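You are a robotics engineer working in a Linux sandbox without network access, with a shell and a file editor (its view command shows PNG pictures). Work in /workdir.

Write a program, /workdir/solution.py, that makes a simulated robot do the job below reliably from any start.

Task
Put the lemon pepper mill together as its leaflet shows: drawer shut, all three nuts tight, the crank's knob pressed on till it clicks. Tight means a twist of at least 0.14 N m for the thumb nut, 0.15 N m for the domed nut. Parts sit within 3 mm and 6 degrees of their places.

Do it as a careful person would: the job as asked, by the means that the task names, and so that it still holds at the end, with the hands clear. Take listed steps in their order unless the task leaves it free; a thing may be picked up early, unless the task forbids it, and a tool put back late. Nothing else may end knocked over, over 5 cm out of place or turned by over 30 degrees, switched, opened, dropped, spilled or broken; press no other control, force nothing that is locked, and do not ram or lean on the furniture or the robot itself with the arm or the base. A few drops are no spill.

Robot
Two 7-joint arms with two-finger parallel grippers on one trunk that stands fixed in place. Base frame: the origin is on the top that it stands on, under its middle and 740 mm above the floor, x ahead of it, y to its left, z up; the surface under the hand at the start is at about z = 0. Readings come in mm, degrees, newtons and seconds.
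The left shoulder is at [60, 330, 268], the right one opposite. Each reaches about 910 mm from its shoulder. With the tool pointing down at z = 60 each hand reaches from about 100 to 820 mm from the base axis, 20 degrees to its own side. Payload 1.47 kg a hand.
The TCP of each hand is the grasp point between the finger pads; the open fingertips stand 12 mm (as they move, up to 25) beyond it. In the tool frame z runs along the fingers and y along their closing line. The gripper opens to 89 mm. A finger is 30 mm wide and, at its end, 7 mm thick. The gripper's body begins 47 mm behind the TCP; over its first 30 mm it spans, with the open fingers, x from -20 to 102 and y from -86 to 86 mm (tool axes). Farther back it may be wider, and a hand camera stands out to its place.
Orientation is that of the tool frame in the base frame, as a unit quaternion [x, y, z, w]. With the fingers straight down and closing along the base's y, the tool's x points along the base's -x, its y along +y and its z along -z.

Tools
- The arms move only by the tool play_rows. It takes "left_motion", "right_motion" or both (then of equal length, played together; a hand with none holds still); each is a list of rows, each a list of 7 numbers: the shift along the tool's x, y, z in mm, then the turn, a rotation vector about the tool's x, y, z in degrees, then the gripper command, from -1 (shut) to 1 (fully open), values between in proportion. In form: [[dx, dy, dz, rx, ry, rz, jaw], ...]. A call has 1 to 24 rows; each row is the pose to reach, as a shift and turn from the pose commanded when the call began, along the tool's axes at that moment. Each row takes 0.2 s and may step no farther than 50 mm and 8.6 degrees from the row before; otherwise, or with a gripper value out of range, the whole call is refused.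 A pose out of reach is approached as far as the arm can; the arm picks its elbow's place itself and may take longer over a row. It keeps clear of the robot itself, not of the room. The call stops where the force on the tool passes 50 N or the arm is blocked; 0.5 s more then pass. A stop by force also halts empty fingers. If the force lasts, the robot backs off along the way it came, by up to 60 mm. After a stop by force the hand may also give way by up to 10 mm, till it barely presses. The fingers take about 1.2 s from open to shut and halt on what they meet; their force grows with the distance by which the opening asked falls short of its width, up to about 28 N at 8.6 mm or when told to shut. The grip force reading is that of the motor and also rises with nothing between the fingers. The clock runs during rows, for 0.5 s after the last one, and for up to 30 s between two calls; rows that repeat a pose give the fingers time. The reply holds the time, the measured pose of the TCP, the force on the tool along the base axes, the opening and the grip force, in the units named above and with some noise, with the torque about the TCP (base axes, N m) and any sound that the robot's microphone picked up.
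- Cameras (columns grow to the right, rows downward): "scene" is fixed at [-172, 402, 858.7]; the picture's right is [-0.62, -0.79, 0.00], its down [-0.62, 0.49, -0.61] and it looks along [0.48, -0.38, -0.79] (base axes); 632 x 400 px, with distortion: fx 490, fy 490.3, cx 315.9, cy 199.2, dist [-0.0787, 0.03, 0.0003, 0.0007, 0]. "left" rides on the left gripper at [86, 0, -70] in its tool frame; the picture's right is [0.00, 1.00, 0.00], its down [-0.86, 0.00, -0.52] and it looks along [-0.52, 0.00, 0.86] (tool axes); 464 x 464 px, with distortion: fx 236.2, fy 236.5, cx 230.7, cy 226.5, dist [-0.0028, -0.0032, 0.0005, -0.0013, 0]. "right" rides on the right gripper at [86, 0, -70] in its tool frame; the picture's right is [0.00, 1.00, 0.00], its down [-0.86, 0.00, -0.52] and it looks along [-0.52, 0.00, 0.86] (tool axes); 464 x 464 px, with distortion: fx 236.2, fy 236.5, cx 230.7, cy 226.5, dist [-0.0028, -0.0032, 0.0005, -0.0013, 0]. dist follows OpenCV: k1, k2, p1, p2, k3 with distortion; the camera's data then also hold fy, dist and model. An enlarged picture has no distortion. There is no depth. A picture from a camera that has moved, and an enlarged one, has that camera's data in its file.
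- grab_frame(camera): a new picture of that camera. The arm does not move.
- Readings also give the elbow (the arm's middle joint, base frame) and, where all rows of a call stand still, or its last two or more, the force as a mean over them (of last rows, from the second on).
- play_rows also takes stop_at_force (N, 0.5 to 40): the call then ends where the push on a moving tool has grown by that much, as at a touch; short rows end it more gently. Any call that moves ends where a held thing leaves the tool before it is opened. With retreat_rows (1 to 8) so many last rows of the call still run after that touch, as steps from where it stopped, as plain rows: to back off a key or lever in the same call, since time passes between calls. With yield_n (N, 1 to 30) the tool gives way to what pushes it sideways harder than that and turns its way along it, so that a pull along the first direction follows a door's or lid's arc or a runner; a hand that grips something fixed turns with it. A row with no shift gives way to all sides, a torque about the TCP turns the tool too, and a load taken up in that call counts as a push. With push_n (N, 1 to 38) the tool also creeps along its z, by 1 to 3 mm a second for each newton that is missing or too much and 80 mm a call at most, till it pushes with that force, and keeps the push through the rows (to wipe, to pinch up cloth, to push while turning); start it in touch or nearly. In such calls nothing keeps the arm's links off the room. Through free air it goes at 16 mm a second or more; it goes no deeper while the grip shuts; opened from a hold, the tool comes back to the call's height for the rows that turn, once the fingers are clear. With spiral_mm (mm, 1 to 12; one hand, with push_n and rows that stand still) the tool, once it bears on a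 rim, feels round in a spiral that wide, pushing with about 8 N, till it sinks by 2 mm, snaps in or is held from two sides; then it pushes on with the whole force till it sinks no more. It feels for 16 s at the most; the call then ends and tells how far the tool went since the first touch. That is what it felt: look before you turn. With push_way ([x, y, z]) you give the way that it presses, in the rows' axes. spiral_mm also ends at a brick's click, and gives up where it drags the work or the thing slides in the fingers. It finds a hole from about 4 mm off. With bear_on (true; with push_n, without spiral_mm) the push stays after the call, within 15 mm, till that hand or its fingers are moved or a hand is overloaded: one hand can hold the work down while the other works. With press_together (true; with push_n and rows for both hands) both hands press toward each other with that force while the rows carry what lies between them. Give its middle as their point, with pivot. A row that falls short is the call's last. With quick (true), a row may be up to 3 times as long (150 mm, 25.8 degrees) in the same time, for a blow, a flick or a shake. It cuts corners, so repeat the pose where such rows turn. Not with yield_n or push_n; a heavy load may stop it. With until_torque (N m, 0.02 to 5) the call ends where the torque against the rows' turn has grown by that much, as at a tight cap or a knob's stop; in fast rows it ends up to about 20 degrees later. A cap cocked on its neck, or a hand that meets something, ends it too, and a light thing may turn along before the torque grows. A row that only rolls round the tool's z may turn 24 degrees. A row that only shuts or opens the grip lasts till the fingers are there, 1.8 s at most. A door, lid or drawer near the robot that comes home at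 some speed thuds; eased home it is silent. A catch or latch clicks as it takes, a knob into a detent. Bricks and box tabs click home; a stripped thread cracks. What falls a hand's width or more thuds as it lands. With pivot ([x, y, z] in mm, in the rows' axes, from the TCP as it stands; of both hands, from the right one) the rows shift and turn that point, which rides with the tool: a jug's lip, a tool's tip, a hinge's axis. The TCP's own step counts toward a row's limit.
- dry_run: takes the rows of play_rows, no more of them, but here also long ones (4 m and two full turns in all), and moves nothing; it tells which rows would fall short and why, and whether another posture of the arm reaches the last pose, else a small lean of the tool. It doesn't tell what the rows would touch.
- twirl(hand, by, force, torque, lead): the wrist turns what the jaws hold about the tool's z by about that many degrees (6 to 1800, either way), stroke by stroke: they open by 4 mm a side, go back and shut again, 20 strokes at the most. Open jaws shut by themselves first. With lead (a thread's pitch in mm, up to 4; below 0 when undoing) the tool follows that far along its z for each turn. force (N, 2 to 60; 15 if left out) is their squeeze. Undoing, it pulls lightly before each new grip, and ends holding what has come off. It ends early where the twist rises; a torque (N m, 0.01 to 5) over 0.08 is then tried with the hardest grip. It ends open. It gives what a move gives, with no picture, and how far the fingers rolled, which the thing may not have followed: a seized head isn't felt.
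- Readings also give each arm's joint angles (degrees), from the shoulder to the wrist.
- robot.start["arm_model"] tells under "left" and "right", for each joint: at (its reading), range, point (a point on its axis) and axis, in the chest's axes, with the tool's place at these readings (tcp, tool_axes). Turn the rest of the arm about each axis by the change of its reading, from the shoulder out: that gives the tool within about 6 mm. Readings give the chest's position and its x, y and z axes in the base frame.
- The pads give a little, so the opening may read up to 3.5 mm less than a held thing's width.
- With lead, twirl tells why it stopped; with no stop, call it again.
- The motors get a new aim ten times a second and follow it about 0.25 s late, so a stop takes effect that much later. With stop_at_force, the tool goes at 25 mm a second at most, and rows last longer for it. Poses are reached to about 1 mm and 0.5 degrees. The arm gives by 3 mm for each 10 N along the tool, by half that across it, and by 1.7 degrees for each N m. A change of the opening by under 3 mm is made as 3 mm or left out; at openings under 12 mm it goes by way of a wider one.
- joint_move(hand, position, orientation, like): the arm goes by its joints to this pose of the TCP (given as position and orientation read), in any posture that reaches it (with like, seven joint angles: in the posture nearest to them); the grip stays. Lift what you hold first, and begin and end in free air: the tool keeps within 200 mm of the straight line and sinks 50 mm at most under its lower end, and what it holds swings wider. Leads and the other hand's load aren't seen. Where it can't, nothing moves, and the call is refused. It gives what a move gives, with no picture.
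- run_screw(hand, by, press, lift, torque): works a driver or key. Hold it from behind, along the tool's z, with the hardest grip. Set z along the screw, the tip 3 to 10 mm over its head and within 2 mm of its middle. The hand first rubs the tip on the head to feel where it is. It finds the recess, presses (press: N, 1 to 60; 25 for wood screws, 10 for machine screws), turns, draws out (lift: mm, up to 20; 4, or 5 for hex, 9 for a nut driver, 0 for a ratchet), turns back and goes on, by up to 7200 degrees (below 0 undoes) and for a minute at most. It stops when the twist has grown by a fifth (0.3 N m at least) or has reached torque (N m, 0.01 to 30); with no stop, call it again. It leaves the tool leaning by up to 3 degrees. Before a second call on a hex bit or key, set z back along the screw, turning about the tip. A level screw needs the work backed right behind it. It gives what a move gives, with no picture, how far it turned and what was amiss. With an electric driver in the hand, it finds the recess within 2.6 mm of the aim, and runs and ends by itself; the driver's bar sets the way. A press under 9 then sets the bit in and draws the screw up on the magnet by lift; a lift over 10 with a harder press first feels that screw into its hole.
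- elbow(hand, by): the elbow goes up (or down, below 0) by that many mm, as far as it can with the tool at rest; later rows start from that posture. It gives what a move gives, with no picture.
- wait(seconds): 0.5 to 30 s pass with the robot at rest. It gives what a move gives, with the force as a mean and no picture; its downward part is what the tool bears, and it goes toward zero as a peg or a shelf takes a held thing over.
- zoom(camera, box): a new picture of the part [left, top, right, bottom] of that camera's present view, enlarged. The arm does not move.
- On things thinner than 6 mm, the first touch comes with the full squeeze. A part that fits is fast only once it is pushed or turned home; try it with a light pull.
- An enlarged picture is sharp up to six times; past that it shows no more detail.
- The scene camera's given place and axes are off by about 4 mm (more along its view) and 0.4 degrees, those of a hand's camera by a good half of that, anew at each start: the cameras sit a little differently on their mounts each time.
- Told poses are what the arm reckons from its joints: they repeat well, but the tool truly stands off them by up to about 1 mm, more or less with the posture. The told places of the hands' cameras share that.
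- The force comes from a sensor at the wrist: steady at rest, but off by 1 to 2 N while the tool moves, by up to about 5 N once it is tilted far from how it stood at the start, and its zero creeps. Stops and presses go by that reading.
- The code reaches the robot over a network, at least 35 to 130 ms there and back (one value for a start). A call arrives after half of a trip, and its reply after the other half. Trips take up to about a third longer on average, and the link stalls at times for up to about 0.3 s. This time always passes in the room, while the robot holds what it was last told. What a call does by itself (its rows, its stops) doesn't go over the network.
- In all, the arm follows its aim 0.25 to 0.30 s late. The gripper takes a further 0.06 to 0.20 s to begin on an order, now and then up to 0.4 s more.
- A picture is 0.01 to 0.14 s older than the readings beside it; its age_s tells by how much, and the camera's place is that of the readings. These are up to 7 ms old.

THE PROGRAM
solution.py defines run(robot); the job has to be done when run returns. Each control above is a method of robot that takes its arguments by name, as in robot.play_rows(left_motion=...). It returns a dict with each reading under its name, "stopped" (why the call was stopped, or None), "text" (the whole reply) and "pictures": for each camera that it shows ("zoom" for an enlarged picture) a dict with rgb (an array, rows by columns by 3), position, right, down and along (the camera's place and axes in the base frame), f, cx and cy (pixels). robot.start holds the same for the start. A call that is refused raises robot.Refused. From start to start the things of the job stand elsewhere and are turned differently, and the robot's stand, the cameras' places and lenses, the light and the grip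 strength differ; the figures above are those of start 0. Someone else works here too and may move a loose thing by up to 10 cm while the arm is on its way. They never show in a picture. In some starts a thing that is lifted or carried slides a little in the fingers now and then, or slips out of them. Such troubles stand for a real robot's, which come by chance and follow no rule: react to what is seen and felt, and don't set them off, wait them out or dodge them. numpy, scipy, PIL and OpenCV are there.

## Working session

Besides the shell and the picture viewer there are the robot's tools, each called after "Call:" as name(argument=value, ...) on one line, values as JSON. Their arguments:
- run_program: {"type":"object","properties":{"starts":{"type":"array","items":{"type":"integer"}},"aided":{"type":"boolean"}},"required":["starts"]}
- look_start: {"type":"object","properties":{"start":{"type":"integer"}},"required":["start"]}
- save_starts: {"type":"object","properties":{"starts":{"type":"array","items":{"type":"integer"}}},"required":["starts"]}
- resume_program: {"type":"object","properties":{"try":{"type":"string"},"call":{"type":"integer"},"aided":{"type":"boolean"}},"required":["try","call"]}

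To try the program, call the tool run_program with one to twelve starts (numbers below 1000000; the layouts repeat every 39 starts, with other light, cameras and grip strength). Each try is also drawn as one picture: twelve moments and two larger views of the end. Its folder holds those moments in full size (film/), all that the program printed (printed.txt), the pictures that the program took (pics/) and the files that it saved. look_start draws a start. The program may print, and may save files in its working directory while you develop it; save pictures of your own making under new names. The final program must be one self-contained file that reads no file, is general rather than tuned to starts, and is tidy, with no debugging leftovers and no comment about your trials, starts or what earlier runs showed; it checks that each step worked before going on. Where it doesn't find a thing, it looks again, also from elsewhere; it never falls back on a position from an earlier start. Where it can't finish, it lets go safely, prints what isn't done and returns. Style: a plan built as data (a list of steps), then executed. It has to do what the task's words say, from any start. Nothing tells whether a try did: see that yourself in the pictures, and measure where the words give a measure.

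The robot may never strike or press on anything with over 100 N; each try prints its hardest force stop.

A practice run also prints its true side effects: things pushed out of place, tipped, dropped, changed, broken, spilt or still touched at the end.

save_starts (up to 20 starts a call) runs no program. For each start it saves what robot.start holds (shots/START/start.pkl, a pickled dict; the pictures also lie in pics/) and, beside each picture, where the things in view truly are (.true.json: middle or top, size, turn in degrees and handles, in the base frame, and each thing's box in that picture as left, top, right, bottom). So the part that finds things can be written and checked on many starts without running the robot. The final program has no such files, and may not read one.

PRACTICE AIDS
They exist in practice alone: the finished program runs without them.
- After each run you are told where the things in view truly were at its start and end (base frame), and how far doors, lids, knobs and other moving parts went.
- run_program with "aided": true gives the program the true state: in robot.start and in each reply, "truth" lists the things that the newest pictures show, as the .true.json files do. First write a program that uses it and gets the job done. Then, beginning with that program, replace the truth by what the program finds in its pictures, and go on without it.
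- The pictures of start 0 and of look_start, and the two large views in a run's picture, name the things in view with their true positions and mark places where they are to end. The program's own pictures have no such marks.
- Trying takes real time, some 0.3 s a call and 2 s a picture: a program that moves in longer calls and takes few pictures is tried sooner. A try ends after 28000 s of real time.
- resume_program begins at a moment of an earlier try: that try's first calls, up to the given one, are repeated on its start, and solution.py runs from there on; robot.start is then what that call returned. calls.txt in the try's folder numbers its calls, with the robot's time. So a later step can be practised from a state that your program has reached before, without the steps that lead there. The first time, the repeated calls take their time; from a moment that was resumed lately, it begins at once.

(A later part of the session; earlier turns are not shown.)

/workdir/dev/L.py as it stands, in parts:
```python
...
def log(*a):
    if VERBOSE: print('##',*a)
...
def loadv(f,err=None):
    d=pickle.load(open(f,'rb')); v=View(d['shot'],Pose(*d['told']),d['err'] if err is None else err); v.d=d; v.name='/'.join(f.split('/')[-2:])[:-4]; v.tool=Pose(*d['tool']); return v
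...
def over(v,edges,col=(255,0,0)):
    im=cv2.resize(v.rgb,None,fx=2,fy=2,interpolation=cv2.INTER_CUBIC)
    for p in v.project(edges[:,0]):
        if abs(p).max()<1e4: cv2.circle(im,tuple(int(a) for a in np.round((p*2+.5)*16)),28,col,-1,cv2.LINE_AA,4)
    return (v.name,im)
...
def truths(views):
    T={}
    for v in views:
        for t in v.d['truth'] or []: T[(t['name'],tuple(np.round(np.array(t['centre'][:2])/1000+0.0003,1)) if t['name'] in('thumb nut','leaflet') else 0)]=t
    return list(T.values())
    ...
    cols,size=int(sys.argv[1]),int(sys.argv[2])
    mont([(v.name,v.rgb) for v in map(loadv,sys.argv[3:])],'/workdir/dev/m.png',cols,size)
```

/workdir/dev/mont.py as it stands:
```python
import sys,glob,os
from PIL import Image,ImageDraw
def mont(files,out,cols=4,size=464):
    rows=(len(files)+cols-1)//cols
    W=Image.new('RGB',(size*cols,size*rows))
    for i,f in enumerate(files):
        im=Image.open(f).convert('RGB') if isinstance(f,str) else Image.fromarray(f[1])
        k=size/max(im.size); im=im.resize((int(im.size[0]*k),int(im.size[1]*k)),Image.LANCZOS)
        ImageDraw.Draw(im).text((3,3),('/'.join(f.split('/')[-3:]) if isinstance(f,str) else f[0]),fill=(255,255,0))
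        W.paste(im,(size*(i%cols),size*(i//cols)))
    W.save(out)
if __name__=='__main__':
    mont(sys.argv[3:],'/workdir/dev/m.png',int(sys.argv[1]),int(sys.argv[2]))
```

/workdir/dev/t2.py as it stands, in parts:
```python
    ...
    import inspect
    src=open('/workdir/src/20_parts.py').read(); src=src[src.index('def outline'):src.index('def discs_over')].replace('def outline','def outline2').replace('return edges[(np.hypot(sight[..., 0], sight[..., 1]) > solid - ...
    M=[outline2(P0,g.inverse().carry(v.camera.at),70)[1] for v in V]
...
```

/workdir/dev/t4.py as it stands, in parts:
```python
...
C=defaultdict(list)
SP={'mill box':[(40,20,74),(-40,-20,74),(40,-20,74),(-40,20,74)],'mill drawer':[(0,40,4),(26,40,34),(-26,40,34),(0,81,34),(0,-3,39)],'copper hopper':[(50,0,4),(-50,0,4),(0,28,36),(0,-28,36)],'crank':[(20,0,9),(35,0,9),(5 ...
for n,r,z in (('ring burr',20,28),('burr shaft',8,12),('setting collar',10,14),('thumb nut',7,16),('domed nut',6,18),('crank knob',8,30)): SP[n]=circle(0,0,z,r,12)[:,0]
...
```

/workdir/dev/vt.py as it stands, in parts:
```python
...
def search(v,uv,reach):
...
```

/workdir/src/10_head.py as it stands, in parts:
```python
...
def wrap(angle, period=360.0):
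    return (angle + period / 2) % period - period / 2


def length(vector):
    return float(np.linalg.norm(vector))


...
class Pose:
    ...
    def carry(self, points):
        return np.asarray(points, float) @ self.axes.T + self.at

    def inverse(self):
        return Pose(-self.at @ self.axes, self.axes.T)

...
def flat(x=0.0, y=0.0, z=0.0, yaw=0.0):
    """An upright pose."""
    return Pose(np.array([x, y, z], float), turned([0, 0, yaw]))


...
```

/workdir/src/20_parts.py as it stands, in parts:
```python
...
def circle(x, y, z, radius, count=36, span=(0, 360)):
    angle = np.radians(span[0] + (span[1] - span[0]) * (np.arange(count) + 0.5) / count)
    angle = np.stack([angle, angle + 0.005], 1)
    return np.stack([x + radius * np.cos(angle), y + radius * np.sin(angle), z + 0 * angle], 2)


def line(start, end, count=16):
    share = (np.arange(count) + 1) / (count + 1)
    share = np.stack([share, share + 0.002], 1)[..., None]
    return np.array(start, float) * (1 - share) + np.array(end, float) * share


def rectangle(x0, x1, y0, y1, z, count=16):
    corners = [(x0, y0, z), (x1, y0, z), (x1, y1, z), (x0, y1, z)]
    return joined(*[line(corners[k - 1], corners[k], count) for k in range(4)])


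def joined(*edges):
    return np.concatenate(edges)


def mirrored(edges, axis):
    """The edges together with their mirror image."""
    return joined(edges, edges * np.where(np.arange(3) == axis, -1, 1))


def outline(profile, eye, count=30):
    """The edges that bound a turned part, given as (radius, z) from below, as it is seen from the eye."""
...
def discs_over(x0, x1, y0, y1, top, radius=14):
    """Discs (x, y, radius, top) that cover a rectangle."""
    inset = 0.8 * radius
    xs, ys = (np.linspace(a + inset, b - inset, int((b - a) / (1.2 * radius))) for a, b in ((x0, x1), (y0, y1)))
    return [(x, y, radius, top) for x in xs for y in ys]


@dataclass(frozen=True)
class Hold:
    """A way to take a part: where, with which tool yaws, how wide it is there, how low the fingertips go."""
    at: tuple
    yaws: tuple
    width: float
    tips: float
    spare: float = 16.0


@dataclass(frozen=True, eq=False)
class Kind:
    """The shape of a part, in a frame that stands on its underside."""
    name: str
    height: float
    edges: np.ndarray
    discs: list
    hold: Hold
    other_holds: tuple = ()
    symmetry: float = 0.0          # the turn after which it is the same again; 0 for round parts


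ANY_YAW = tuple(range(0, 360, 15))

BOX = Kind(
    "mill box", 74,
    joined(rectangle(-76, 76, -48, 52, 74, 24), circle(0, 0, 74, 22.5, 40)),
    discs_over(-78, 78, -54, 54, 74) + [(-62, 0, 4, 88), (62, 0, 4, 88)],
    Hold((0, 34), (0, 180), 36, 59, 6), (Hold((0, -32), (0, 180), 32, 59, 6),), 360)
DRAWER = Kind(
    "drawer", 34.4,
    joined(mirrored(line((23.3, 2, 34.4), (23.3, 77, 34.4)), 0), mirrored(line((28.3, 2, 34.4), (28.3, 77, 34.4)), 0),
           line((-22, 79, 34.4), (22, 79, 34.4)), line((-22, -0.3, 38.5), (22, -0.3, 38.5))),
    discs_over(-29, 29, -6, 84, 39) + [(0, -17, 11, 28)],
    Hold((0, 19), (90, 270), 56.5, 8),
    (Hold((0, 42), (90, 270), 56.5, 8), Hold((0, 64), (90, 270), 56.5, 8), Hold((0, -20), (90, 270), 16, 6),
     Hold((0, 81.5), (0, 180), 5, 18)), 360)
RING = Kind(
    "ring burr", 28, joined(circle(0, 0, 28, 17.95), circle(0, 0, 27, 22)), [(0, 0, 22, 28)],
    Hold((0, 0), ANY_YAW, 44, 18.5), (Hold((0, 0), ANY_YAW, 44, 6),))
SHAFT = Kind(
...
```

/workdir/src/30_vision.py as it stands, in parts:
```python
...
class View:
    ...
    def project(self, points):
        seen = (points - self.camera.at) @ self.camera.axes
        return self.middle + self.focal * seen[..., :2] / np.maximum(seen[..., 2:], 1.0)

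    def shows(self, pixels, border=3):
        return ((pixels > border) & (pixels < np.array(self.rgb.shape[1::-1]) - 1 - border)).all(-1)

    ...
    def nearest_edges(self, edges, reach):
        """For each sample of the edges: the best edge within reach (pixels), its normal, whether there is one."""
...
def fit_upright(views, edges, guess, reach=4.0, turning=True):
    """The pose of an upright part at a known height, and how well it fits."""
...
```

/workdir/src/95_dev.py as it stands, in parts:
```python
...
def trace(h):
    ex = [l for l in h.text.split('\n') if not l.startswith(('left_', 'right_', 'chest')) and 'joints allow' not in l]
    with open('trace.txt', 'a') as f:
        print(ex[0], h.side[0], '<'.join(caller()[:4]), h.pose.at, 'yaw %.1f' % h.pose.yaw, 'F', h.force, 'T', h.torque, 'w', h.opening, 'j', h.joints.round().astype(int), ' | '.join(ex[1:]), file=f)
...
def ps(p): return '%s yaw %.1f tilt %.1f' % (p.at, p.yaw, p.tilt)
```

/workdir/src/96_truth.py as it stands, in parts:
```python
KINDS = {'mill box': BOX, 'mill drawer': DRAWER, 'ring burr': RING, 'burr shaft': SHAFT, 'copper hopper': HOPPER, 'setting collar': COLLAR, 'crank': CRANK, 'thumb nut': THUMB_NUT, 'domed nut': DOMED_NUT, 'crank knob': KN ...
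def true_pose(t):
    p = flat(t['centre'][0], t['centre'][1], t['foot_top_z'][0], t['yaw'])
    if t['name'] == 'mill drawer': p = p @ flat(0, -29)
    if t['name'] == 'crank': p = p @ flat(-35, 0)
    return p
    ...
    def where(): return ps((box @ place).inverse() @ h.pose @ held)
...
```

View /workdir/dev/m1.png

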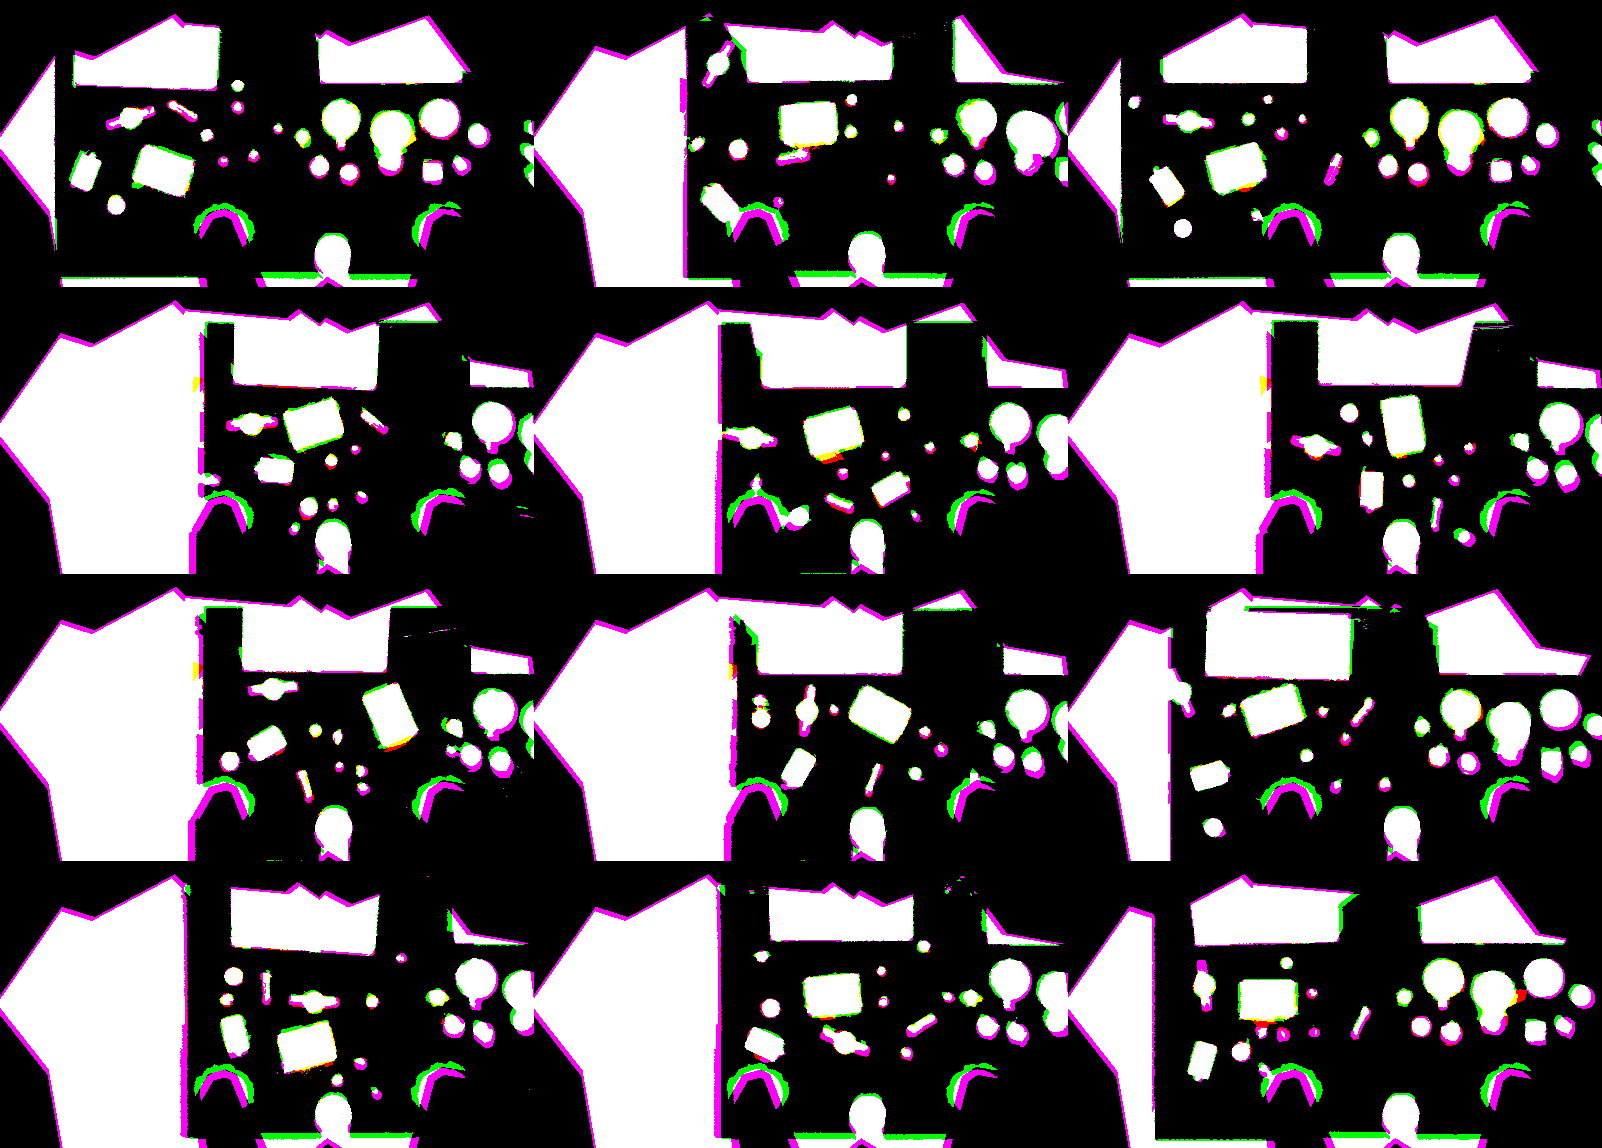

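```bash
cd /workdir && python3 - <<'E'
p='src/20_parts.py'; s=open(p).read()
i=s.index('@dataclass(frozen=True)\nclass Hold')
s=s[:i]+'''@dataclass(frozen=True)
class Hold:
    """A way to take a part: where, with which tool yaws, how wide it is there, how low the fingertips go."""
    at: tuple
    yaws: tuple
    width: float
    tips: float
    spare: float = 16.0


@dataclass(frozen=True, eq=False)
class Kind:
    """The looks and the shape of a part, in a frame that stands on its underside."""
    name: str
    tone: tuple                    # brightness, redness and blueness against the table
    edges: np.ndarray
    discs: list                    # upright cylinders (x, y, radius, top) that cover it
    hold: Hold                     # the hold in which it is fitted
    other_holds: tuple = ()        # more holds for moving it about
    symmetry: float = 0.0          # the turn after which it is the same again; 0 for round parts
    profile: tuple = ()            # of rounded parts, whose edges depend on where they are seen from

    def edges_from(self, eye):
        return outline(self.profile, eye, 50) if self.profile else self.edges


ANY_YAW = tuple(range(0, 360, 15))

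BOX = Kind(
    "mill box", (0.0, 0.55, -0.15),
    joined(rectangle(-76, 76, -48, 52, 74, 24), circle(0, 0, 74, 22.5, 40)),
    discs_over(-78, 78, -54, 54, 74) + [(-62, 0, 4, 88), (62, 0, 4, 88)],
    Hold((0, 36), (0, 180), 35, 60, 9), symmetry=360)
DRAWER = Kind(
    "drawer", (0.45, 0.41, -0.21),
    joined(mirrored(line((23.3, 2, 34.4), (23.3, 77, 34.4)), 0), mirrored(line((28.3, 2, 34.4), (28.3, 77, 34.4)), 0),
           line((-22, 79, 34.4), (22, 79, 34.4)), line((-22, -0.3, 38.5), (22, -0.3, 38.5))),
    discs_over(-29, 29, -6, 84, 39) + [(0, -17, 11, 28)],
    Hold((0, 19), (90, 270), 56.5, 8),
    (Hold((0, 42), (90, 270), 56.5, 8), Hold((0, 64), (90, 270), 56.5, 8), Hold((0, -20), (90, 270), 16, 6),
     Hold((0, 81.5), (0, 180), 5, 18), Hold((25.8, 42), (90, 270), 5, 18), Hold((-25.8, 42), (90, 270), 5, 18)), 360)
RING = Kind(
    "ring burr", (0.7, 0.22, 0.06), joined(circle(0, 0, 28, 17.95), circle(0, 0, 27, 22)), [(0, 0, 22, 28)],
    Hold((0, 0), ANY_YAW, 44, 18.5), (Hold((0, 0), ANY_YAW, 44, 6),))
SHAFT = Kind(
    "burr shaft", (0.2, 0.17, 0.06),
    joined(circle(0, 0, 92.6, 2, 16), rectangle(-4, 4, -4, 4, 80.8, 8), circle(0, 0, 69.3, 6, 24)),
    [(0, 0, 15, 22), (0, 0, 8, 93)],
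    Hold((0, 0), (0, 90, 180, 270), 8, 71.5), (Hold((0, 0), ANY_YAW, 12, 40, 20),), 90)
HOPPER = Kind(
    "hopper", (-0.1, 0.68, -0.31),
    joined(circle(0, 0, 36, 29.55), circle(0, 0, 36, 26.35), circle(0, 0, 36, 11.1, 16), circle(0, 0, 36, 6.4, 16),
           mirrored(joined(mirrored(line((42, 11, 4), (72, 11, 4), 10), 1), line((73, -10, 4), (73, 10, 4), 6),
                           circle(62, 0, 4, 3.8, 10)), 0)),
    [(0, 0, 30, 36)] + [(x, 0, 14, 4) for x in (-64, -50, -36, 36, 50, 64)],
    Hold((0, 0), (0, 180, 30, 150, 210, 330), 59, 21), (Hold((0, 0), ANY_YAW, 59, 16),), 180)
THUMB_NUT = Kind(
    "thumb nut", (0.0, 0.44, -0.76), joined(circle(0, 0, 16, 10.03), circle(0, 0, 16, 3.3, 20)), [(0, 0, 11, 16)],
    Hold((0, 0), ANY_YAW, 22, 6), (Hold((0, 0), ANY_YAW, 22, 2),))
COLLAR = Kind(
    "setting collar", (-0.43, 0.21, 0.11), joined(circle(0, 0, 14, 14.05), circle(0, 0, 14, 6.5, 28)), [(0, 0, 15, 14)],
    Hold((0, 0), ANY_YAW, 30, 3))
CRANK = Kind(
    "crank", (-0.25, 0.22, 0.12),
    joined(circle(0, 0, 12, 12, 30, (40, 320)), rectangle(-4.4, 4.4, -4.4, 4.4, 12, 6),
           mirrored(line((14, 6.9, 8.2), (62, 6.9, 8.2)), 1), circle(72, 0, 9, 10, 24, (-130, 130))),
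    [(0, 0, 12, 12), (18, 0, 9, 9), (30, 0, 9, 9), (42, 0, 9, 9), (54, 0, 9, 9), (72, 0, 10, 23)],
    Hold((30, 0), (0, 180), 14, 2), (Hold((42, 0), (0, 180), 14, 2),), 360)
DOMED_NUT = Kind(
    "domed nut", (0.5, 0.22, 0.1), joined(circle(0, 0, 17, 9), circle(0, 0, 20, 3, 20)), [(0, 0, 12, 20)],
    Hold((0, 0), ANY_YAW, 24, 3), profile=((11.6, 0), (11.6, 15.5), (6, 19)))
KNOB = Kind(
    "crank knob", (0.35, 0.44, -0.26), joined(circle(0, 0, 27, 14), circle(0, 0, 34, 5, 20)), [(0, 0, 15, 34)],
    Hold((0, 0), ANY_YAW, 30, 10),
    profile=((11, 0), (11, 4), (9.5, 7.2), (13.8, 14.6), (15, 20.3), (15, 27.2), (12, 32.2), (5, 34.4)))
'''
open(p,'w').write(s)
E
cat > src/40_find.py <<'E'


# ---------------------------------------------------------------- finding things on the table

CELL = 3.0
GRID = np.stack(np.meshgrid(np.arange(-90, 760, CELL), np.arange(-600, 1000, CELL), indexing="ij"), -1)
BEFORE_ROBOT = (np.abs(GRID - [260, 0]) < [160, 320]).all(-1)


def disk(radius):
    return cv2.getStructuringElement(cv2.MORPH_ELLIPSE, (2 * radius + 1,) * 2)


def on_grid(view, image, z):
    """What an image of the view holds above each cell of the grid at a height; zero outside of it."""
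    camera, (right, down) = view.camera, view.middle
    lens = np.array([[view.focal, 0, right], [0, view.focal, down], [0, 0, 1]])
    plane = np.array([[0, CELL, 0], [CELL, 0, 0], np.append(GRID[0, 0], z) - camera.at]).T
    return cv2.warpPerspective(image.astype(np.float32), lens @ camera.axes.T @ plane, GRID.shape[1::-1],
                               flags=cv2.INTER_LINEAR | cv2.WARP_INVERSE_MAP)


def pooled(views, images, z):
    """The mean of one image for each view above each cell, and how many views show the cell."""
    count = sum(on_grid(view, np.ones(view.rgb.shape[:2]), z) for view in views)
    return sum(on_grid(view, image, z) for view, image in zip(views, images)) / np.maximum(count, 1), count


def tone_of_table(views):
    shown = [on_grid(view, np.ones(view.rgb.shape[:2]), 0) * BEFORE_ROBOT > 0.99 for view in views]
    return np.median(np.concatenate([on_grid(view, view.tones, 0)[cells] for view, cells in zip(views, shown)]), 0)


def tell_table(view, table_tone):
    """Mark the pixels of a view that show the bare table, and rate all tones against these."""
    brightness, redness, blueness = cv2.split(view.tones - table_tone)
    alike = (redness < 0.12) & (np.abs(blueness) < 0.14)
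    rough = cv2.GaussianBlur(np.abs(brightness - cv2.GaussianBlur(brightness, (0, 0), 1.5)), (0, 0), 1.5)
    grain, exposure = (np.median(rough[alike]), np.median(brightness[alike])) if alike.mean() > 0.03 else (0, 0)
    covered = cv2.morphologyEx((~alike | (rough > max(0.008, 2.8 * grain))).astype(np.uint8), cv2.MORPH_CLOSE, disk(5))
    for contour in cv2.findContours(covered, cv2.RETR_LIST, cv2.CHAIN_APPROX_SIMPLE)[0]:
        if cv2.minEnclosingCircle(contour)[1] < 40:
            cv2.fillConvexPoly(covered, cv2.convexHull(contour), 1)
    view.bare = covered == 0
    view.plain = alike & (rough < 0.02)
    view.contrast = view.tones - table_tone - np.float32([exposure, 0, 0])


def surroundings(kind, gap=10.0):
    """Points on the table all round a part."""
    discs = np.array(kind.discs, float)
    points = joined(*[circle(x, y, 0, radius + gap, 16) for x, y, radius, _ in discs])[:, 0]
    return points[(np.linalg.norm(points[:, None, :2] - discs[:, :2], axis=2) - discs[:, 2]).min(1) > gap - 1]


def sightings(views, kind, allowed, most=3):
    """The places where the views show a part's colour on its edges and the table round it, with their scores."""
    likeness = [cv2.dilate(np.exp(-0.5 * (((view.contrast - kind.tone) / [0.35, 0.08, 0.12]) ** 2).sum(2)) * ~view.plain,
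                           disk(2)) for view in views]
    inner, outer, rim = kind.edges[::2, 0], surroundings(kind), 45
    inner = np.column_stack([inner[:, :2], np.round(inner[:, 2] / 4) * 4])
    layers = {z: np.pad(pooled(views, likeness, z)[0], rim) for z in set(inner[:, 2])}
    layers[0] = np.pad(np.minimum(1, 2.5 * pooled(views, [view.plain for view in views], 0)[0]), rim)

    def mean_at(points, yaw):
        cells = np.round(flat(yaw=yaw).carry(points)[:, :2] / CELL).astype(int) + rim
        return sum(layers[z][i:i + GRID.shape[0], j:j + GRID.shape[1]] for (i, j), z in zip(cells, points[:, 2])) / len(points)

    best, best_yaw = np.zeros(GRID.shape[:2]), np.zeros(GRID.shape[:2])
    for yaw in range(0, int(kind.symmetry), 4) if kind.symmetry > 90 else [0]:
        score = mean_at(inner, yaw) * mean_at(outer, yaw) * allowed
        best_yaw[score > best] = yaw
        best = np.maximum(best, score)
    found = []
    for _ in range(most):
        cell = np.unravel_index(best.argmax(), best.shape)
        found.append((best[cell], flat(*GRID[cell], 0, best_yaw[cell])))
        best[np.linalg.norm(GRID - GRID[cell], axis=2) < 30] = 0
    return found
E
cat > dev/t6.py <<'E'
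from L import *
import time
for d in sorted(glob.glob('/workdir/runs/'+sys.argv[1]+'*')):
    V=[loadv(f) for f in sorted(glob.glob(d+'/v*.pkl'))[:14]]
    t0=time.time()
    for side in ('left','right'):
        W=[v for v in V if v.d['side']==side]; t=tone_of_table(W)
        for v in W: tell_table(v,t)
    T=truths(V); out=[]
    for n,k in KINDS.items():
        tp=[true_pose(t) for t in T if t['name']==n]
        s=''
        for sc,p in sightings(V,k,1,3 if k is THUMB_NUT else 2):
            e=min(tp,key=lambda q:length(q.at-p.at)); dd=length(e.at-p.at)
            s+=' %d'%(sc*100)+(('[%d%s]'%(dd,',%d'%wrap(p.yaw-e.yaw,k.symmetry) if k.symmetry>90 else '')) if dd<(15 if k.symmetry<360 else 90) else 'x')
        out.append(n.split()[-1][:3]+s)
    print(d[-2:],' |'.join(out),'%.0fs'%(time.time()-t0))
E
cd dev && python3 t6.py 030
```

```text
42 box 69[2,-2] 47[47,177] |dra 75[76,-177] 75[4,0] |bur 80[3] 42x |sha 84[2] 75x |hop 62[2,0] 23x |col 88[1] 66x |cra 87[2,0] 79[68,-179] |nut 82[1] 69[2] 27x |nut 95[3] 68x |kno 67[4] 44x 3s
45 box 68[2,-1] 47[53,179] |dra 83[74,180] 80[2,-4] |bur 79[1] 43x |sha 77x 75[2] |hop 69[1,-2] 27x |col 76[2] 65x |cra 74[71,178] 68[2,-2] |nut 81[4] 75[3] 32x |nut 92[2] 62x |kno 80[5] 48x 3s
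46 box 64[2,1] 44[38,89] |dra 87[75,179] 87[1,-1] |bur 92[1] 47x |sha 90x 82[4] |hop 75[3,0] 27x |col 88[1] 74x |cra 87[2,1] 81[67,-179] |nut 84[1] 79[3] 25x |nut 90[2] 61x |kno 91[2] 49x 2s
47 box 65[1,-179] 44[44,-179] |dra 75[2,2] 70[75,-174] |bur 73[1] 43x |sha 78x 78[1] |hop 69[2,1] 25x |col 68[5] 62x |cra 74[2,5] 71[69,-175] |nut 74[2] 55[2] 29x |nut 78[3] 52x |kno 75[1] 45x 2s
48 box 56[1,179] 41[29,-177] |dra 71[76,-178] 69[2,-2] |bur 72[1] 44x |sha 75[3] 71x |hop 62[3,-4] 24x |col 71[2] 66x |cra 81[72,175] 79[2,3] |nut 52[2] 51[1] 29x |nut 88[1] 48x |kno 74[2] 43x 2s
51 box 67[1,-1] 44[42,-89] |dra 74[3,-3] 66[79,177] |bur 93[1] 44x |sha 85[3] 77x |hop 67[2,0] 25x |col 82[1] 72x |cra 82[1,1] 74[70,-179] |nut 79[2] 77[2] 17x |nut 90[1] 54x |kno 81[1] 41x 2s
58 box 76[4,0] 51[34,-180] |dra 68[1,4] 64[80,-179] |bur 78[1] 45x |sha 80[3] 76x |hop 74[2,1] 26x |col 75[5] 64x |cra 79[4,2] 78[65,-178] |nut 77[5] 76[5] 25x |nut 92[3] 57x |kno 79[5] 40x 3s
62 box 44[3,2] 31[39,-90] |dra 82[2,0] 74[76,-180] |bur 92[2] 50x |sha 79x 74x |hop 63[2,1] 23x |col 82[1] 64x |cra 78[2,-2] 72[70,178] |nut 67[3] 56[0] 20x |nut 87[2] 65x |kno 80[1] 44x 3s
63 box 70[2,0] 49[48,0] |dra 77[0,0] 73[79,-176] |bur 76[3] 47x |sha 83[3] 75x |hop 50[1,0] 21x |col 81[2] 65x |cra 84[3,3] 78[67,-177] |nut 81[2] 76[4] 26x |nut 92[2] 55x |kno 76[3] 43x 3s
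66 box 64[0,0] 45[44,4] |dra 80[1,-4] 79[79,-180] |bur 93[1] 47x |sha 87x 86x |hop 67[2,5] 27x |col 69[6] 66x |cra 77[70,177] 77[1,1] |nut 65[4] 64[4] 20x |nut 82[3] 56x |kno 69[5] 40x 3s
75 box 42[1,177] 31[50,-3] |dra 75[2,1] 69[72,-179] |bur 88[1] 49x |sha 81x 81x |hop 58[1,0] 23x |col 83[2] 69x |cra 88[2,0] 85[70,-176] |nut 87[1] 81[1] 18x |nut 85[1] 59x |kno 67[2] 39x 3s
77 box 63[2,-2] 44[52,2] |dra 75[3,-2] 68[77,178] |bur 89[3] 48x |sha 82[1] 71x |hop 66[1,0] 26x |col 80[4] 63x |cra 87[2,-1] 79[67,179] |nut 72[4] 71[1] 17x |nut 88[2] 65x |kno 85[2] 55x 3s
```

```bash
cd /workdir && python3 - <<'E'
p='src/40_find.py'; s=open(p).read()
i=s.index('def surroundings')
s=s[:i]+'''def contour_of(kind, gap, z):
    """Points all round a part, a gap away from it."""
    discs = np.array(kind.discs, float)
    points = joined(*[circle(x, y, z, abs(radius + gap), 16) for x, y, radius, _ in discs])[:, 0]
    return points[(np.linalg.norm(points[:, None, :2] - discs[:, :2], axis=2) - discs[:, 2]).min(1) > gap - 1]


def sightings(views, kind, allowed):
    """The best places, with scores, where the views show a part's colour on its edges and the table round it."""
    likeness = [np.exp(-0.5 * (((view.contrast - kind.tone) / [0.35, 0.08, 0.12]) ** 2).sum(2)) for view in views]
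    likeness = [cv2.dilate(image * ~view.plain, disk(2)) for view, image in zip(views, likeness)]
    edges, foot, around, rim = kind.edges[::2, 0].copy(), contour_of(kind, -6, 3), contour_of(kind, 9, 0), 45
    edges[:, 2] = np.round(edges[:, 2] / 4) * 4
    layers = {z: pooled(views, likeness, z)[0] for z in set(edges[:, 2])}
    layers[3] = pooled(views, [~view.bare for view in views], 3)[0]
    layers[0] = np.minimum(1, 2.5 * pooled(views, [view.plain for view in views], 0)[0])
    layers = {z: np.pad(layer, rim) for z, layer in layers.items()}
    rows, columns = GRID.shape[:2]

    def mean_at(points, yaw):
        cells = np.round(flat(yaw=yaw).carry(points)[:, :2] / CELL).astype(int) + rim
        return sum(layers[z][i:i + rows, j:j + columns] for (i, j), z in zip(cells, points[:, 2])) / len(points)

    best, best_yaw = np.zeros((rows, columns)), np.zeros((rows, columns))
    for yaw in range(0, int(kind.symmetry), 4) if kind.symmetry > 90 else [0]:
        score = mean_at(edges, yaw) * mean_at(foot, yaw) * mean_at(around, yaw) ** 3 * allowed
        best_yaw[score > best] = yaw
        best = np.maximum(best, score)
    found = []
    while len(found) < 4 and best.max() > max([0.15] + [0.7 * score for score, _ in found]):
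        cell = np.unravel_index(best.argmax(), best.shape)
        found.append((best[cell], flat(*GRID[cell], 0, best_yaw[cell])))
        best[np.linalg.norm(GRID - GRID[cell], axis=2) < 30] = 0
    return found


def fit_part(view, kind, guess, reach=4.0):
    """The pose of an upright part near a guess, and how well it fits."""
    edges = kind.edges_from(guess.inverse().carry(view.camera.at))
    twists = (0, 30, 60) if kind.symmetry == 90 else (0,)
    fits = [fit_upright([view], edges, guess @ flat(yaw=twist), reach, kind.symmetry > 0) for twist in twists]
    return max(fits, key=lambda found: found[1])


def find(views, kind, allowed):
    """The pose of a part in the allowed cells of the grid, or None."""
    found = []
    for score, pose in sightings(views, kind, allowed):
        showing = [view for view in views if view.shows(view.project(pose.carry(kind.edges[:, 0]))).mean() > 0.8]
        showing = sorted(showing, key=lambda view: length(view.camera.at - pose.at))[:3]
        for guess in [pose, pose @ flat(yaw=180)] if kind is BOX else [pose]:
            fits = [fit_part(view, kind, guess, 6.0) for view in showing] or [(guess, 0.0)]
            quality = np.mean([quality for _, quality in fits])
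            found.append((score * (0.3 + quality), max(fits, key=lambda fitted: fitted[1])[0]))
    log('find', kind.name, [(round(float(s), 2), p.at[:2].round().tolist(), round(p.yaw)) for s, p in found])  # DEV
    FOUND[:] = sorted(found, key=lambda f: -f[0])  # DEV
    return max(found, key=lambda sighting: sighting[0])[1] if found else None
'''
open(p,'w').write(s)
E
echo 'FOUND = []' >> src/95_dev.py
cat > dev/t6.py <<'E'
from L import *
import time
NAME={id(k):n for n,k in KINDS.items()}
for d in sorted(glob.glob('/workdir/runs/'+sys.argv[1]+'*')):
    V=[loadv(f) for f in sorted(glob.glob(d+'/v*.pkl'))[:14]]
    t0=time.time()
    for side in ('left','right'):
        W=[v for v in V if v.d['side']==side]; t=tone_of_table(W)
        for v in W: tell_table(v,t)
    T=truths(V); out=[]; allowed=np.ones(GRID.shape[:2],bool)
    for k in (BOX,HOPPER,DRAWER,CRANK,RING,THUMB_NUT,THUMB_NUT,KNOB,DOMED_NUT,COLLAR,SHAFT):
        n=NAME[id(k)]; tp=[true_pose(t) for t in T if t['name']==n]
        s=''; P=find(V,k,allowed)
        for sc,p in FOUND[:2]:
            e=min(tp,key=lambda q:length(q.at-p.at)); dd=length(e.at-p.at)
            s+=' %d'%(sc*100)+(('[%d%s]'%(dd,',%d'%wrap(p.yaw-e.yaw,k.symmetry) if k.symmetry>0 else '')) if dd<(15 if k.symmetry<360 else 90) else 'x(%d,%d)'%tuple(p.at[:2]))
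        out.append(n.split()[-1][:3]+s)
        if P:
            for x,y,r,_ in k.discs: allowed&=np.linalg.norm(GRID-P.carry([x,y,0])[:2],axis=2)>r+8
    print(d[-2:],' |'.join(out),'%.0fs'%(time.time()-t0))
E
cd dev && python3 t6.py 030
```

```text
42 box 84[2,0] 70[4,179] |hop 81[2,0] |dra 95[3,0] 80[77,179] |cra 112[1,0] 76[69,-177] |bur 83[2] |nut 103[1] 74[1] |nut 74[1] |kno 85[2] |nut 103[2] |col 113[2] |sha 93[2,16] 8s
45 box 68[1,0] 58[3,-179] |hop 79[1,0] |dra 92[2,0] 91[80,-179] |cra 82[2,0] 67[69,-179] |bur 83[3] |nut 89[3] 80[3] |nut 80[3] |kno 101[4] |nut 97[4] |col 93[1] |sha 74[1,-2] 39x(346,-201) 7s
46 box 51[1,0] 42[2,178] |hop 86[3,0] |dra 93[0,0] 85[81,179] |cra 107[1,0] 78[69,-174] |bur 91[1] |nut 91[1] 84[0] |nut 84[0] |kno 117[2] |nut 89[0] |col 109[2] |sha 85[3,13] 8s
47 box 72[1,0] 57[1,-179] |hop 89[1,0] |dra 70[1,0] 59[74,-179] |cra 92[3,0] 62[69,-177] |bur 65[1] |nut 93[1] 71[5] |nut 71[5] |kno 93[3] |nut 72[1] 51x(178,356) |col 74[4] |sha 83[0,31] 43x(385,-431) 8s
48 box 61[1,0] 51[4,-179] |hop 79[2,0] |dra 67[2,0] 58[78,179] |cra 94[2,0] 73[75,173] |bur 53[2] |nut 55[1] 54[1] |nut 54[1] |kno 91[1] |nut 93[0] |col 89[1] |sha 85[1,6] 8s
51 box 79[1,0] 63[4,-179] |hop 81[0,0] |dra 87[2,0] 65[77,179] |cra 105[2,0] 67[70,178] |bur 113[2] |nut 100[1] 96[3] |nut 96[3] |kno 104[1] |nut 88[2] |col 89[2] |sha 91[1,30] 7s
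58 box 79[2,0] 64[2,179] |hop 91[3,0] |dra 60[3,0] 48[79,179] |cra 100[3,0] 70[68,-179] |bur 74[2] |nut 87[3] 85[3] |nut 85[3] |kno 99[4] |nut 88[3] |col 92[3] |sha 92[3,-5] 40x(354,-430) 7s
62 box 53[1,0] 44[3,-179] |hop 79[2,0] |dra 89[2,0] 61[67,179] |cra 100[2,0] 72[70,-178] |bur 110[1] |nut 80[2] 54[2] |nut 54[2] |kno 99[2] |nut 93[1] |col 103[0] |sha 71[2,2] 44x(353,-419) 6s
63 box 79[1,0] 62[5,179] |hop 40[3,0] |dra 80[0,0] 63[79,-179] |cra 105[2,0] 75[65,-178] |bur 81[1] |nut 98[2] 96[2] |nut 96[2] |kno 98[1] |nut 92[3] |col 104[2] |sha 91[2,-14] 7s
66 box 71[2,0] 51[3,-179] |hop 71[3,1] |dra 89[3,0] 70[67,-179] |cra 96[1,1] 69[70,179] |bur 109[1] |nut 76[4] 67[3] |nut 67[3] |kno 90[3] |nut 81[3] |col 84[3] |sha 79[0,5] 41x(433,-380) 7s
75 box 50[1,0] 37[4,-179] |hop 71[2,0] |dra 73[2,0] 57[81,-179] |cra 107[0,0] 79[71,-179] |bur 101[1] |nut 113[0] 96[1] |nut 96[1] |kno 85[1] |nut 87[0] |col 104[0] |sha 75[1,1] 44x(426,-374) 7s
77 box 74[1,0] 61[4,179] |hop 83[2,0] |dra 74[2,0] 53[73,179] |cra 112[2,0] 78[66,-179] |bur 114[1] |nut 91[1] 79[2] |nut 79[2] |kno 104[1] |nut 99[3] |col 90[1] |sha 91[2,-4] 6s
```

```bash
cd /workdir && grep -l "measure drawer" runs/0[12]*/trace.txt | head -3; cat > dev/t3.py <<'E'
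from L import *
ims=[]
def after(name):
    for f in sorted(glob.glob('/workdir/runs/0[12]*/trace.txt')):
        L=open(f).read().split('\n')
        for i,l in enumerate(L):
            if l.startswith('## measure '+name):
                x=[float(a) for a in re.search(r'\[(.*?)\] yaw (\S+)',l).group(1).split()]; yaw=float(re.search(r'yaw (\S+)',l).group(1))
                yield loadv(os.path.dirname(f)+'/'+L[i-1].split()[1]+'.pkl'),flat(*x,yaw)
E=joined(DRAWER.edges,mirrored(line((8,-17,20),(8,-25,20),10),0),line((-5,-26,26),(5,-26,26),8),line((-22,-6,38.5),(22,-6,38.5)))
for v,p in list(after('drawer'))[:2]: ims.append(over(v,p.carry(E)))
for v,p in list(after('burr shaft'))[:3]: p,q=fit_part(v,SHAFT,p); print(ps(p),q); ims.append(over(v,p.carry(SHAFT.edges)))
for v,p in list(after('domed nut'))[:3]: p,q=fit_part(v,DOMED_NUT,p); print(ps(p),q); ims.append(over(v,p.carry(DOMED_NUT.edges_from(p.inverse().carry(v.camera.at)))))
mont(ims,'/workdir/dev/m.png',4,460)
E
cd dev; python3 t3.py
```

```text
runs/016_start37/trace.txt
[288.65 277.46   0.  ] yaw 37.2 tilt 0.0 0.6388888888888888
[288.23 277.79   0.  ] yaw 33.4 tilt 0.0 0.6111111111111112
[288.82  43.18 123.6 ] yaw 80.5 tilt 0.0 0.6388888888888888
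[375.12 -26.68   0.  ] yaw 98.0 tilt 0.0 0.5833333333333334
[374.83 -26.95   0.  ] yaw 98.0 tilt 0.0 0.7395833333333334
[289.2   42.24 188.7 ] yaw 42.9 tilt 0.0 0.6354166666666666
```

View /workdir/dev/m.png

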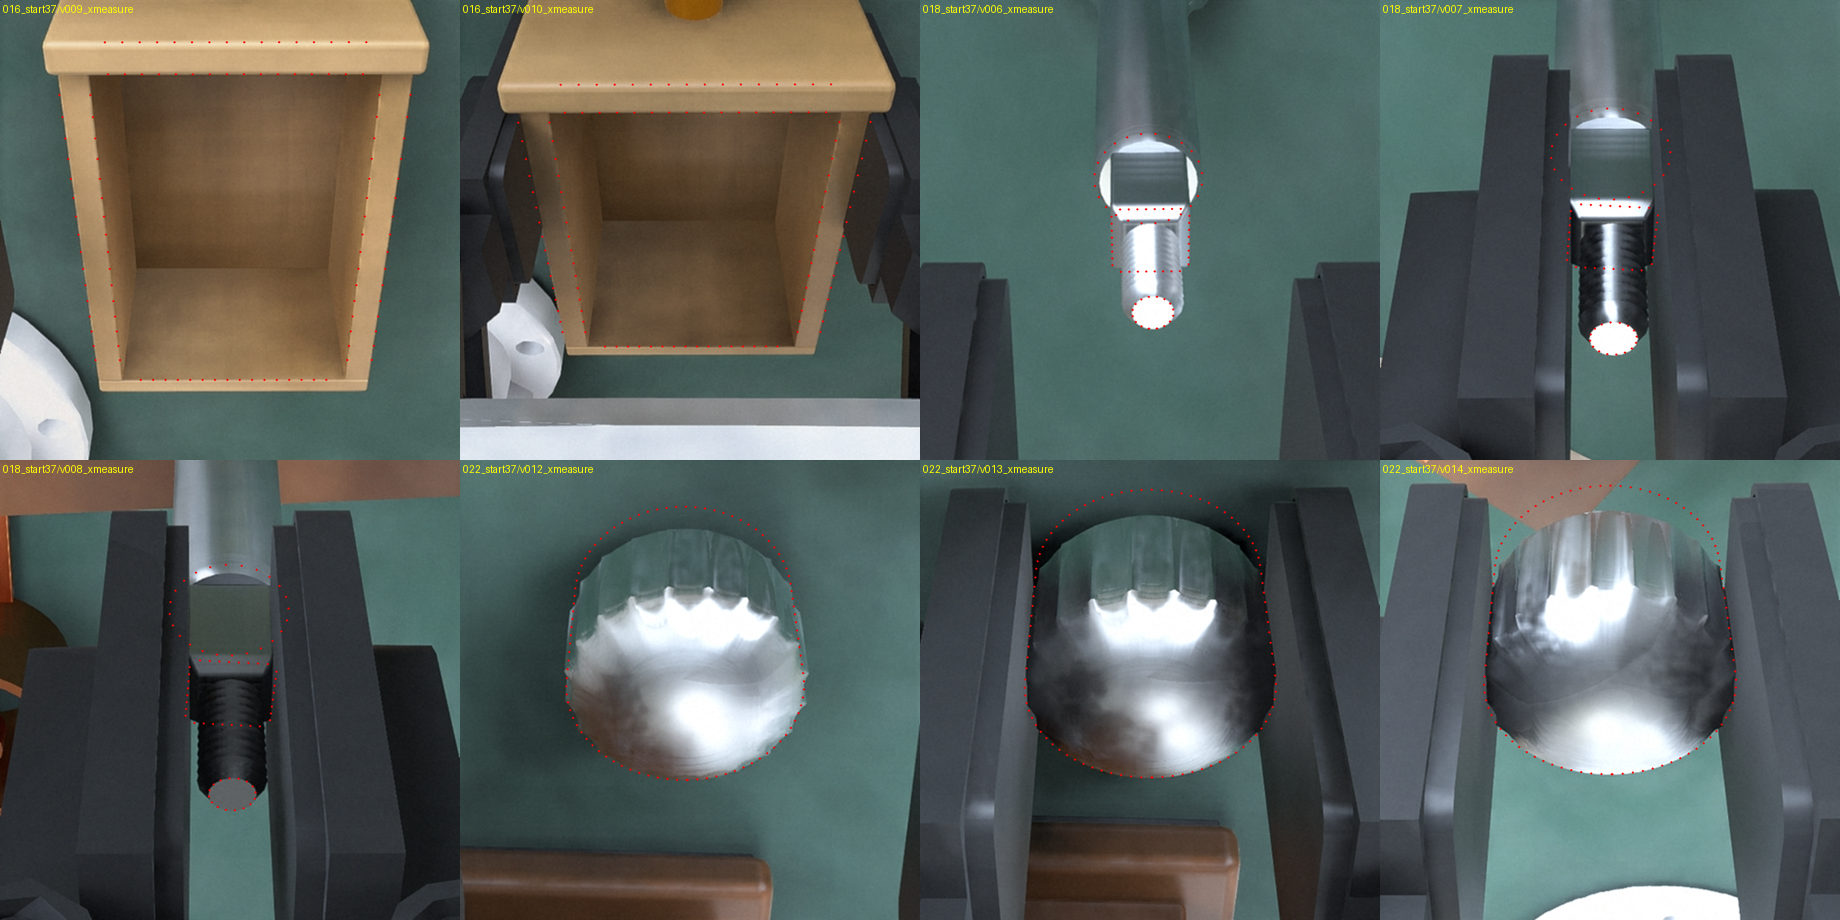

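```bash
cd /workdir && cat dev/t2.py | head -30; cat > dev/t3.py <<'E'
from L import *
ims=[]
def after(name):
    for f in sorted(glob.glob('/workdir/runs/0[12]*/trace.txt')):
        L=open(f).read().split('\n')
        for i,l in enumerate(L):
            if l.startswith('## measure '+name):
                x=[float(a) for a in re.search(r'\[(.*?)\] yaw (\S+)',l).group(1).split()]; yaw=float(re.search(r'yaw (\S+)',l).group(1))
                yield loadv(os.path.dirname(f)+'/'+L[i-1].split()[1]+'.pkl'),flat(*x,yaw)
A=list(after('domed nut')); print([(v.name,p.at) for v,p in A])
V=[v for v,p in A[:2]]; p0=flat(375,-27)
P0=np.array([(10.2,0),(11.6,3),(11.7,15),(9.5,17.3),(5,19.3)])
def prof(x): P=P0.copy(); P[0,0]+=x[2]; P[1,0]+=x[3]; P[2,0]+=x[3]; P[2,1]+=x[4]; P[3,1]+=x[5]; P[1,1]+=x[6]; return P
from scipy.optimize import minimize
def cost(x):
    c=0
    for v in V:
        p=p0@flat(x[0],x[1]); E=p.carry(outline(prof(x),p.inverse().carry(v.camera.at),80)); g,n,f=v.nearest_edges(E,8)
        m=np.abs(((v.project(E[:,0])-g)*n).sum(1)); c+=np.where(f,np.minimum(m,5),5).mean()
    return c+0.3*(x[:2]**2).sum()+0.02*(x[2:]**2).sum()
x=minimize(cost,np.zeros(7),method='Powell',options=dict(maxfev=1500)).x; print(x,prof(x).tolist(),cost(x))
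K=replace(DOMED_NUT,profile=tuple(map(tuple,prof(x))))
for v,p in A[:4]: p,q=fit_part(v,K,p); print(ps(p),q); ims.append(over(v,p.carry(K.edges_from(p.inverse().carry(v.camera.at)))))
E=joined(DRAWER.edges,mirrored(line((8,-17,20),(8,-25,20),10),0),line((-22,-6,38.5),(22,-6,38.5)))
for f in ('62/v016','51/v014','47/v009','75/v009'):
    v=loadv('/workdir/runs/030_start%s_x.pkl'%f); t=[t for t in v.d['truth'] if t['name']=='mill drawer'][0]; p,q=fit_part(v,DRAWER,true_pose(t)); n,im=over(v,p.carry(E[::2])); c=(2*v.project(p.carry([0,20,20]))).astype(int).clip(170,928-170); ims.append((n,im[c[1]-170:c[1]+170,c[0]-170:c[0]+170]))
mont(ims,'/workdir/dev/m.png',4,400)
E
cd dev; python3 t3.py
```

```text
from L import *
V=[loadv(f) for f in sorted(glob.glob('/workdir/runs/028_start37/v00[5-8]*'))]
P0=np.array([(11,0),(11,5),(10,8),(14,16),(15,22),(15,26),(12,31),(4,33)],float)
g=flat(421,-78)
for it in range(3):
    def prof(x): return P0+x[2:].reshape(-1,2)
    def model(x):
        p=g@flat(x[0],x[1]); return [p.carry(E0[k]) for k in range(len(V))] if False else [p.carry(outl(prof(x),p.inverse().carry(v.camera.at),k)) for k,v in enumerate(V)]
    import inspect
    src=open('/workdir/src/20_parts.py').read(); src=src[src.index('def outline'):src.index('def discs_over')].replace('def outline','def outline2').replace('return edges[(np.hypot(sight[..., 0], sight[..., 1]) > solid - 0.2).all(1)]','return edges,(np.hypot(sight[..., 0], sight[..., 1]) > solid - 0.2).all(1)'); exec(src)
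    M=[outline2(P0,g.inverse().carry(v.camera.at),70)[1] for v in V]
    def outl(pr,eye,k): return outline2(pr,eye,70)[0][M[k]]
    sp=[1,1]+[1]*(2*len(P0)); sp[3]=1e-3
    x,q=fit(V,model,sp,2.0); P0=prof(x); g=g@flat(x[0],x[1]); print(P0.round(2).tolist(),g.at,q)
mont([over(v,g.carry(outline(P0,g.inverse().carry(v.camera.at)))) for v in V],'m.png',4,464)
[('022_start37/v012_xmeasure', array([374.78, -26.83,   0.  ])), ('022_start37/v013_xmeasure', array([374.37, -26.87,   0.  ])), ('022_start37/v014_xmeasure', array([288.9 ,  42.57, 188.7 ])), ('025_start37/v002_xmeasure', array([290.49,  41.55, 138.  ])), ('026_start37/v001_xmeasure', array([290.08,  40.85, 138.  ]))]
[-0.41  0.07 -1.73 -0.15 -0.01  0.    0.36] [[8.473911627368794, 0.0], [11.448013971375554, 3.3608483119327093], [11.548013971375553, 14.990647730993867], [9.5, 17.30089302334748], [5.0, 19.3]] 3.328710578132778
[374.66 -26.78   0.  ] yaw 98.0 tilt 0.0 0.8617021276595744
[374.46 -26.97   0.  ] yaw 98.0 tilt 0.0 0.8673469387755102
[288.96  42.5  188.7 ] yaw 42.9 tilt 0.0 0.8877551020408163
[290.32  41.41 138.  ] yaw -92.3 tilt 0.0 0.6808510638297872
```

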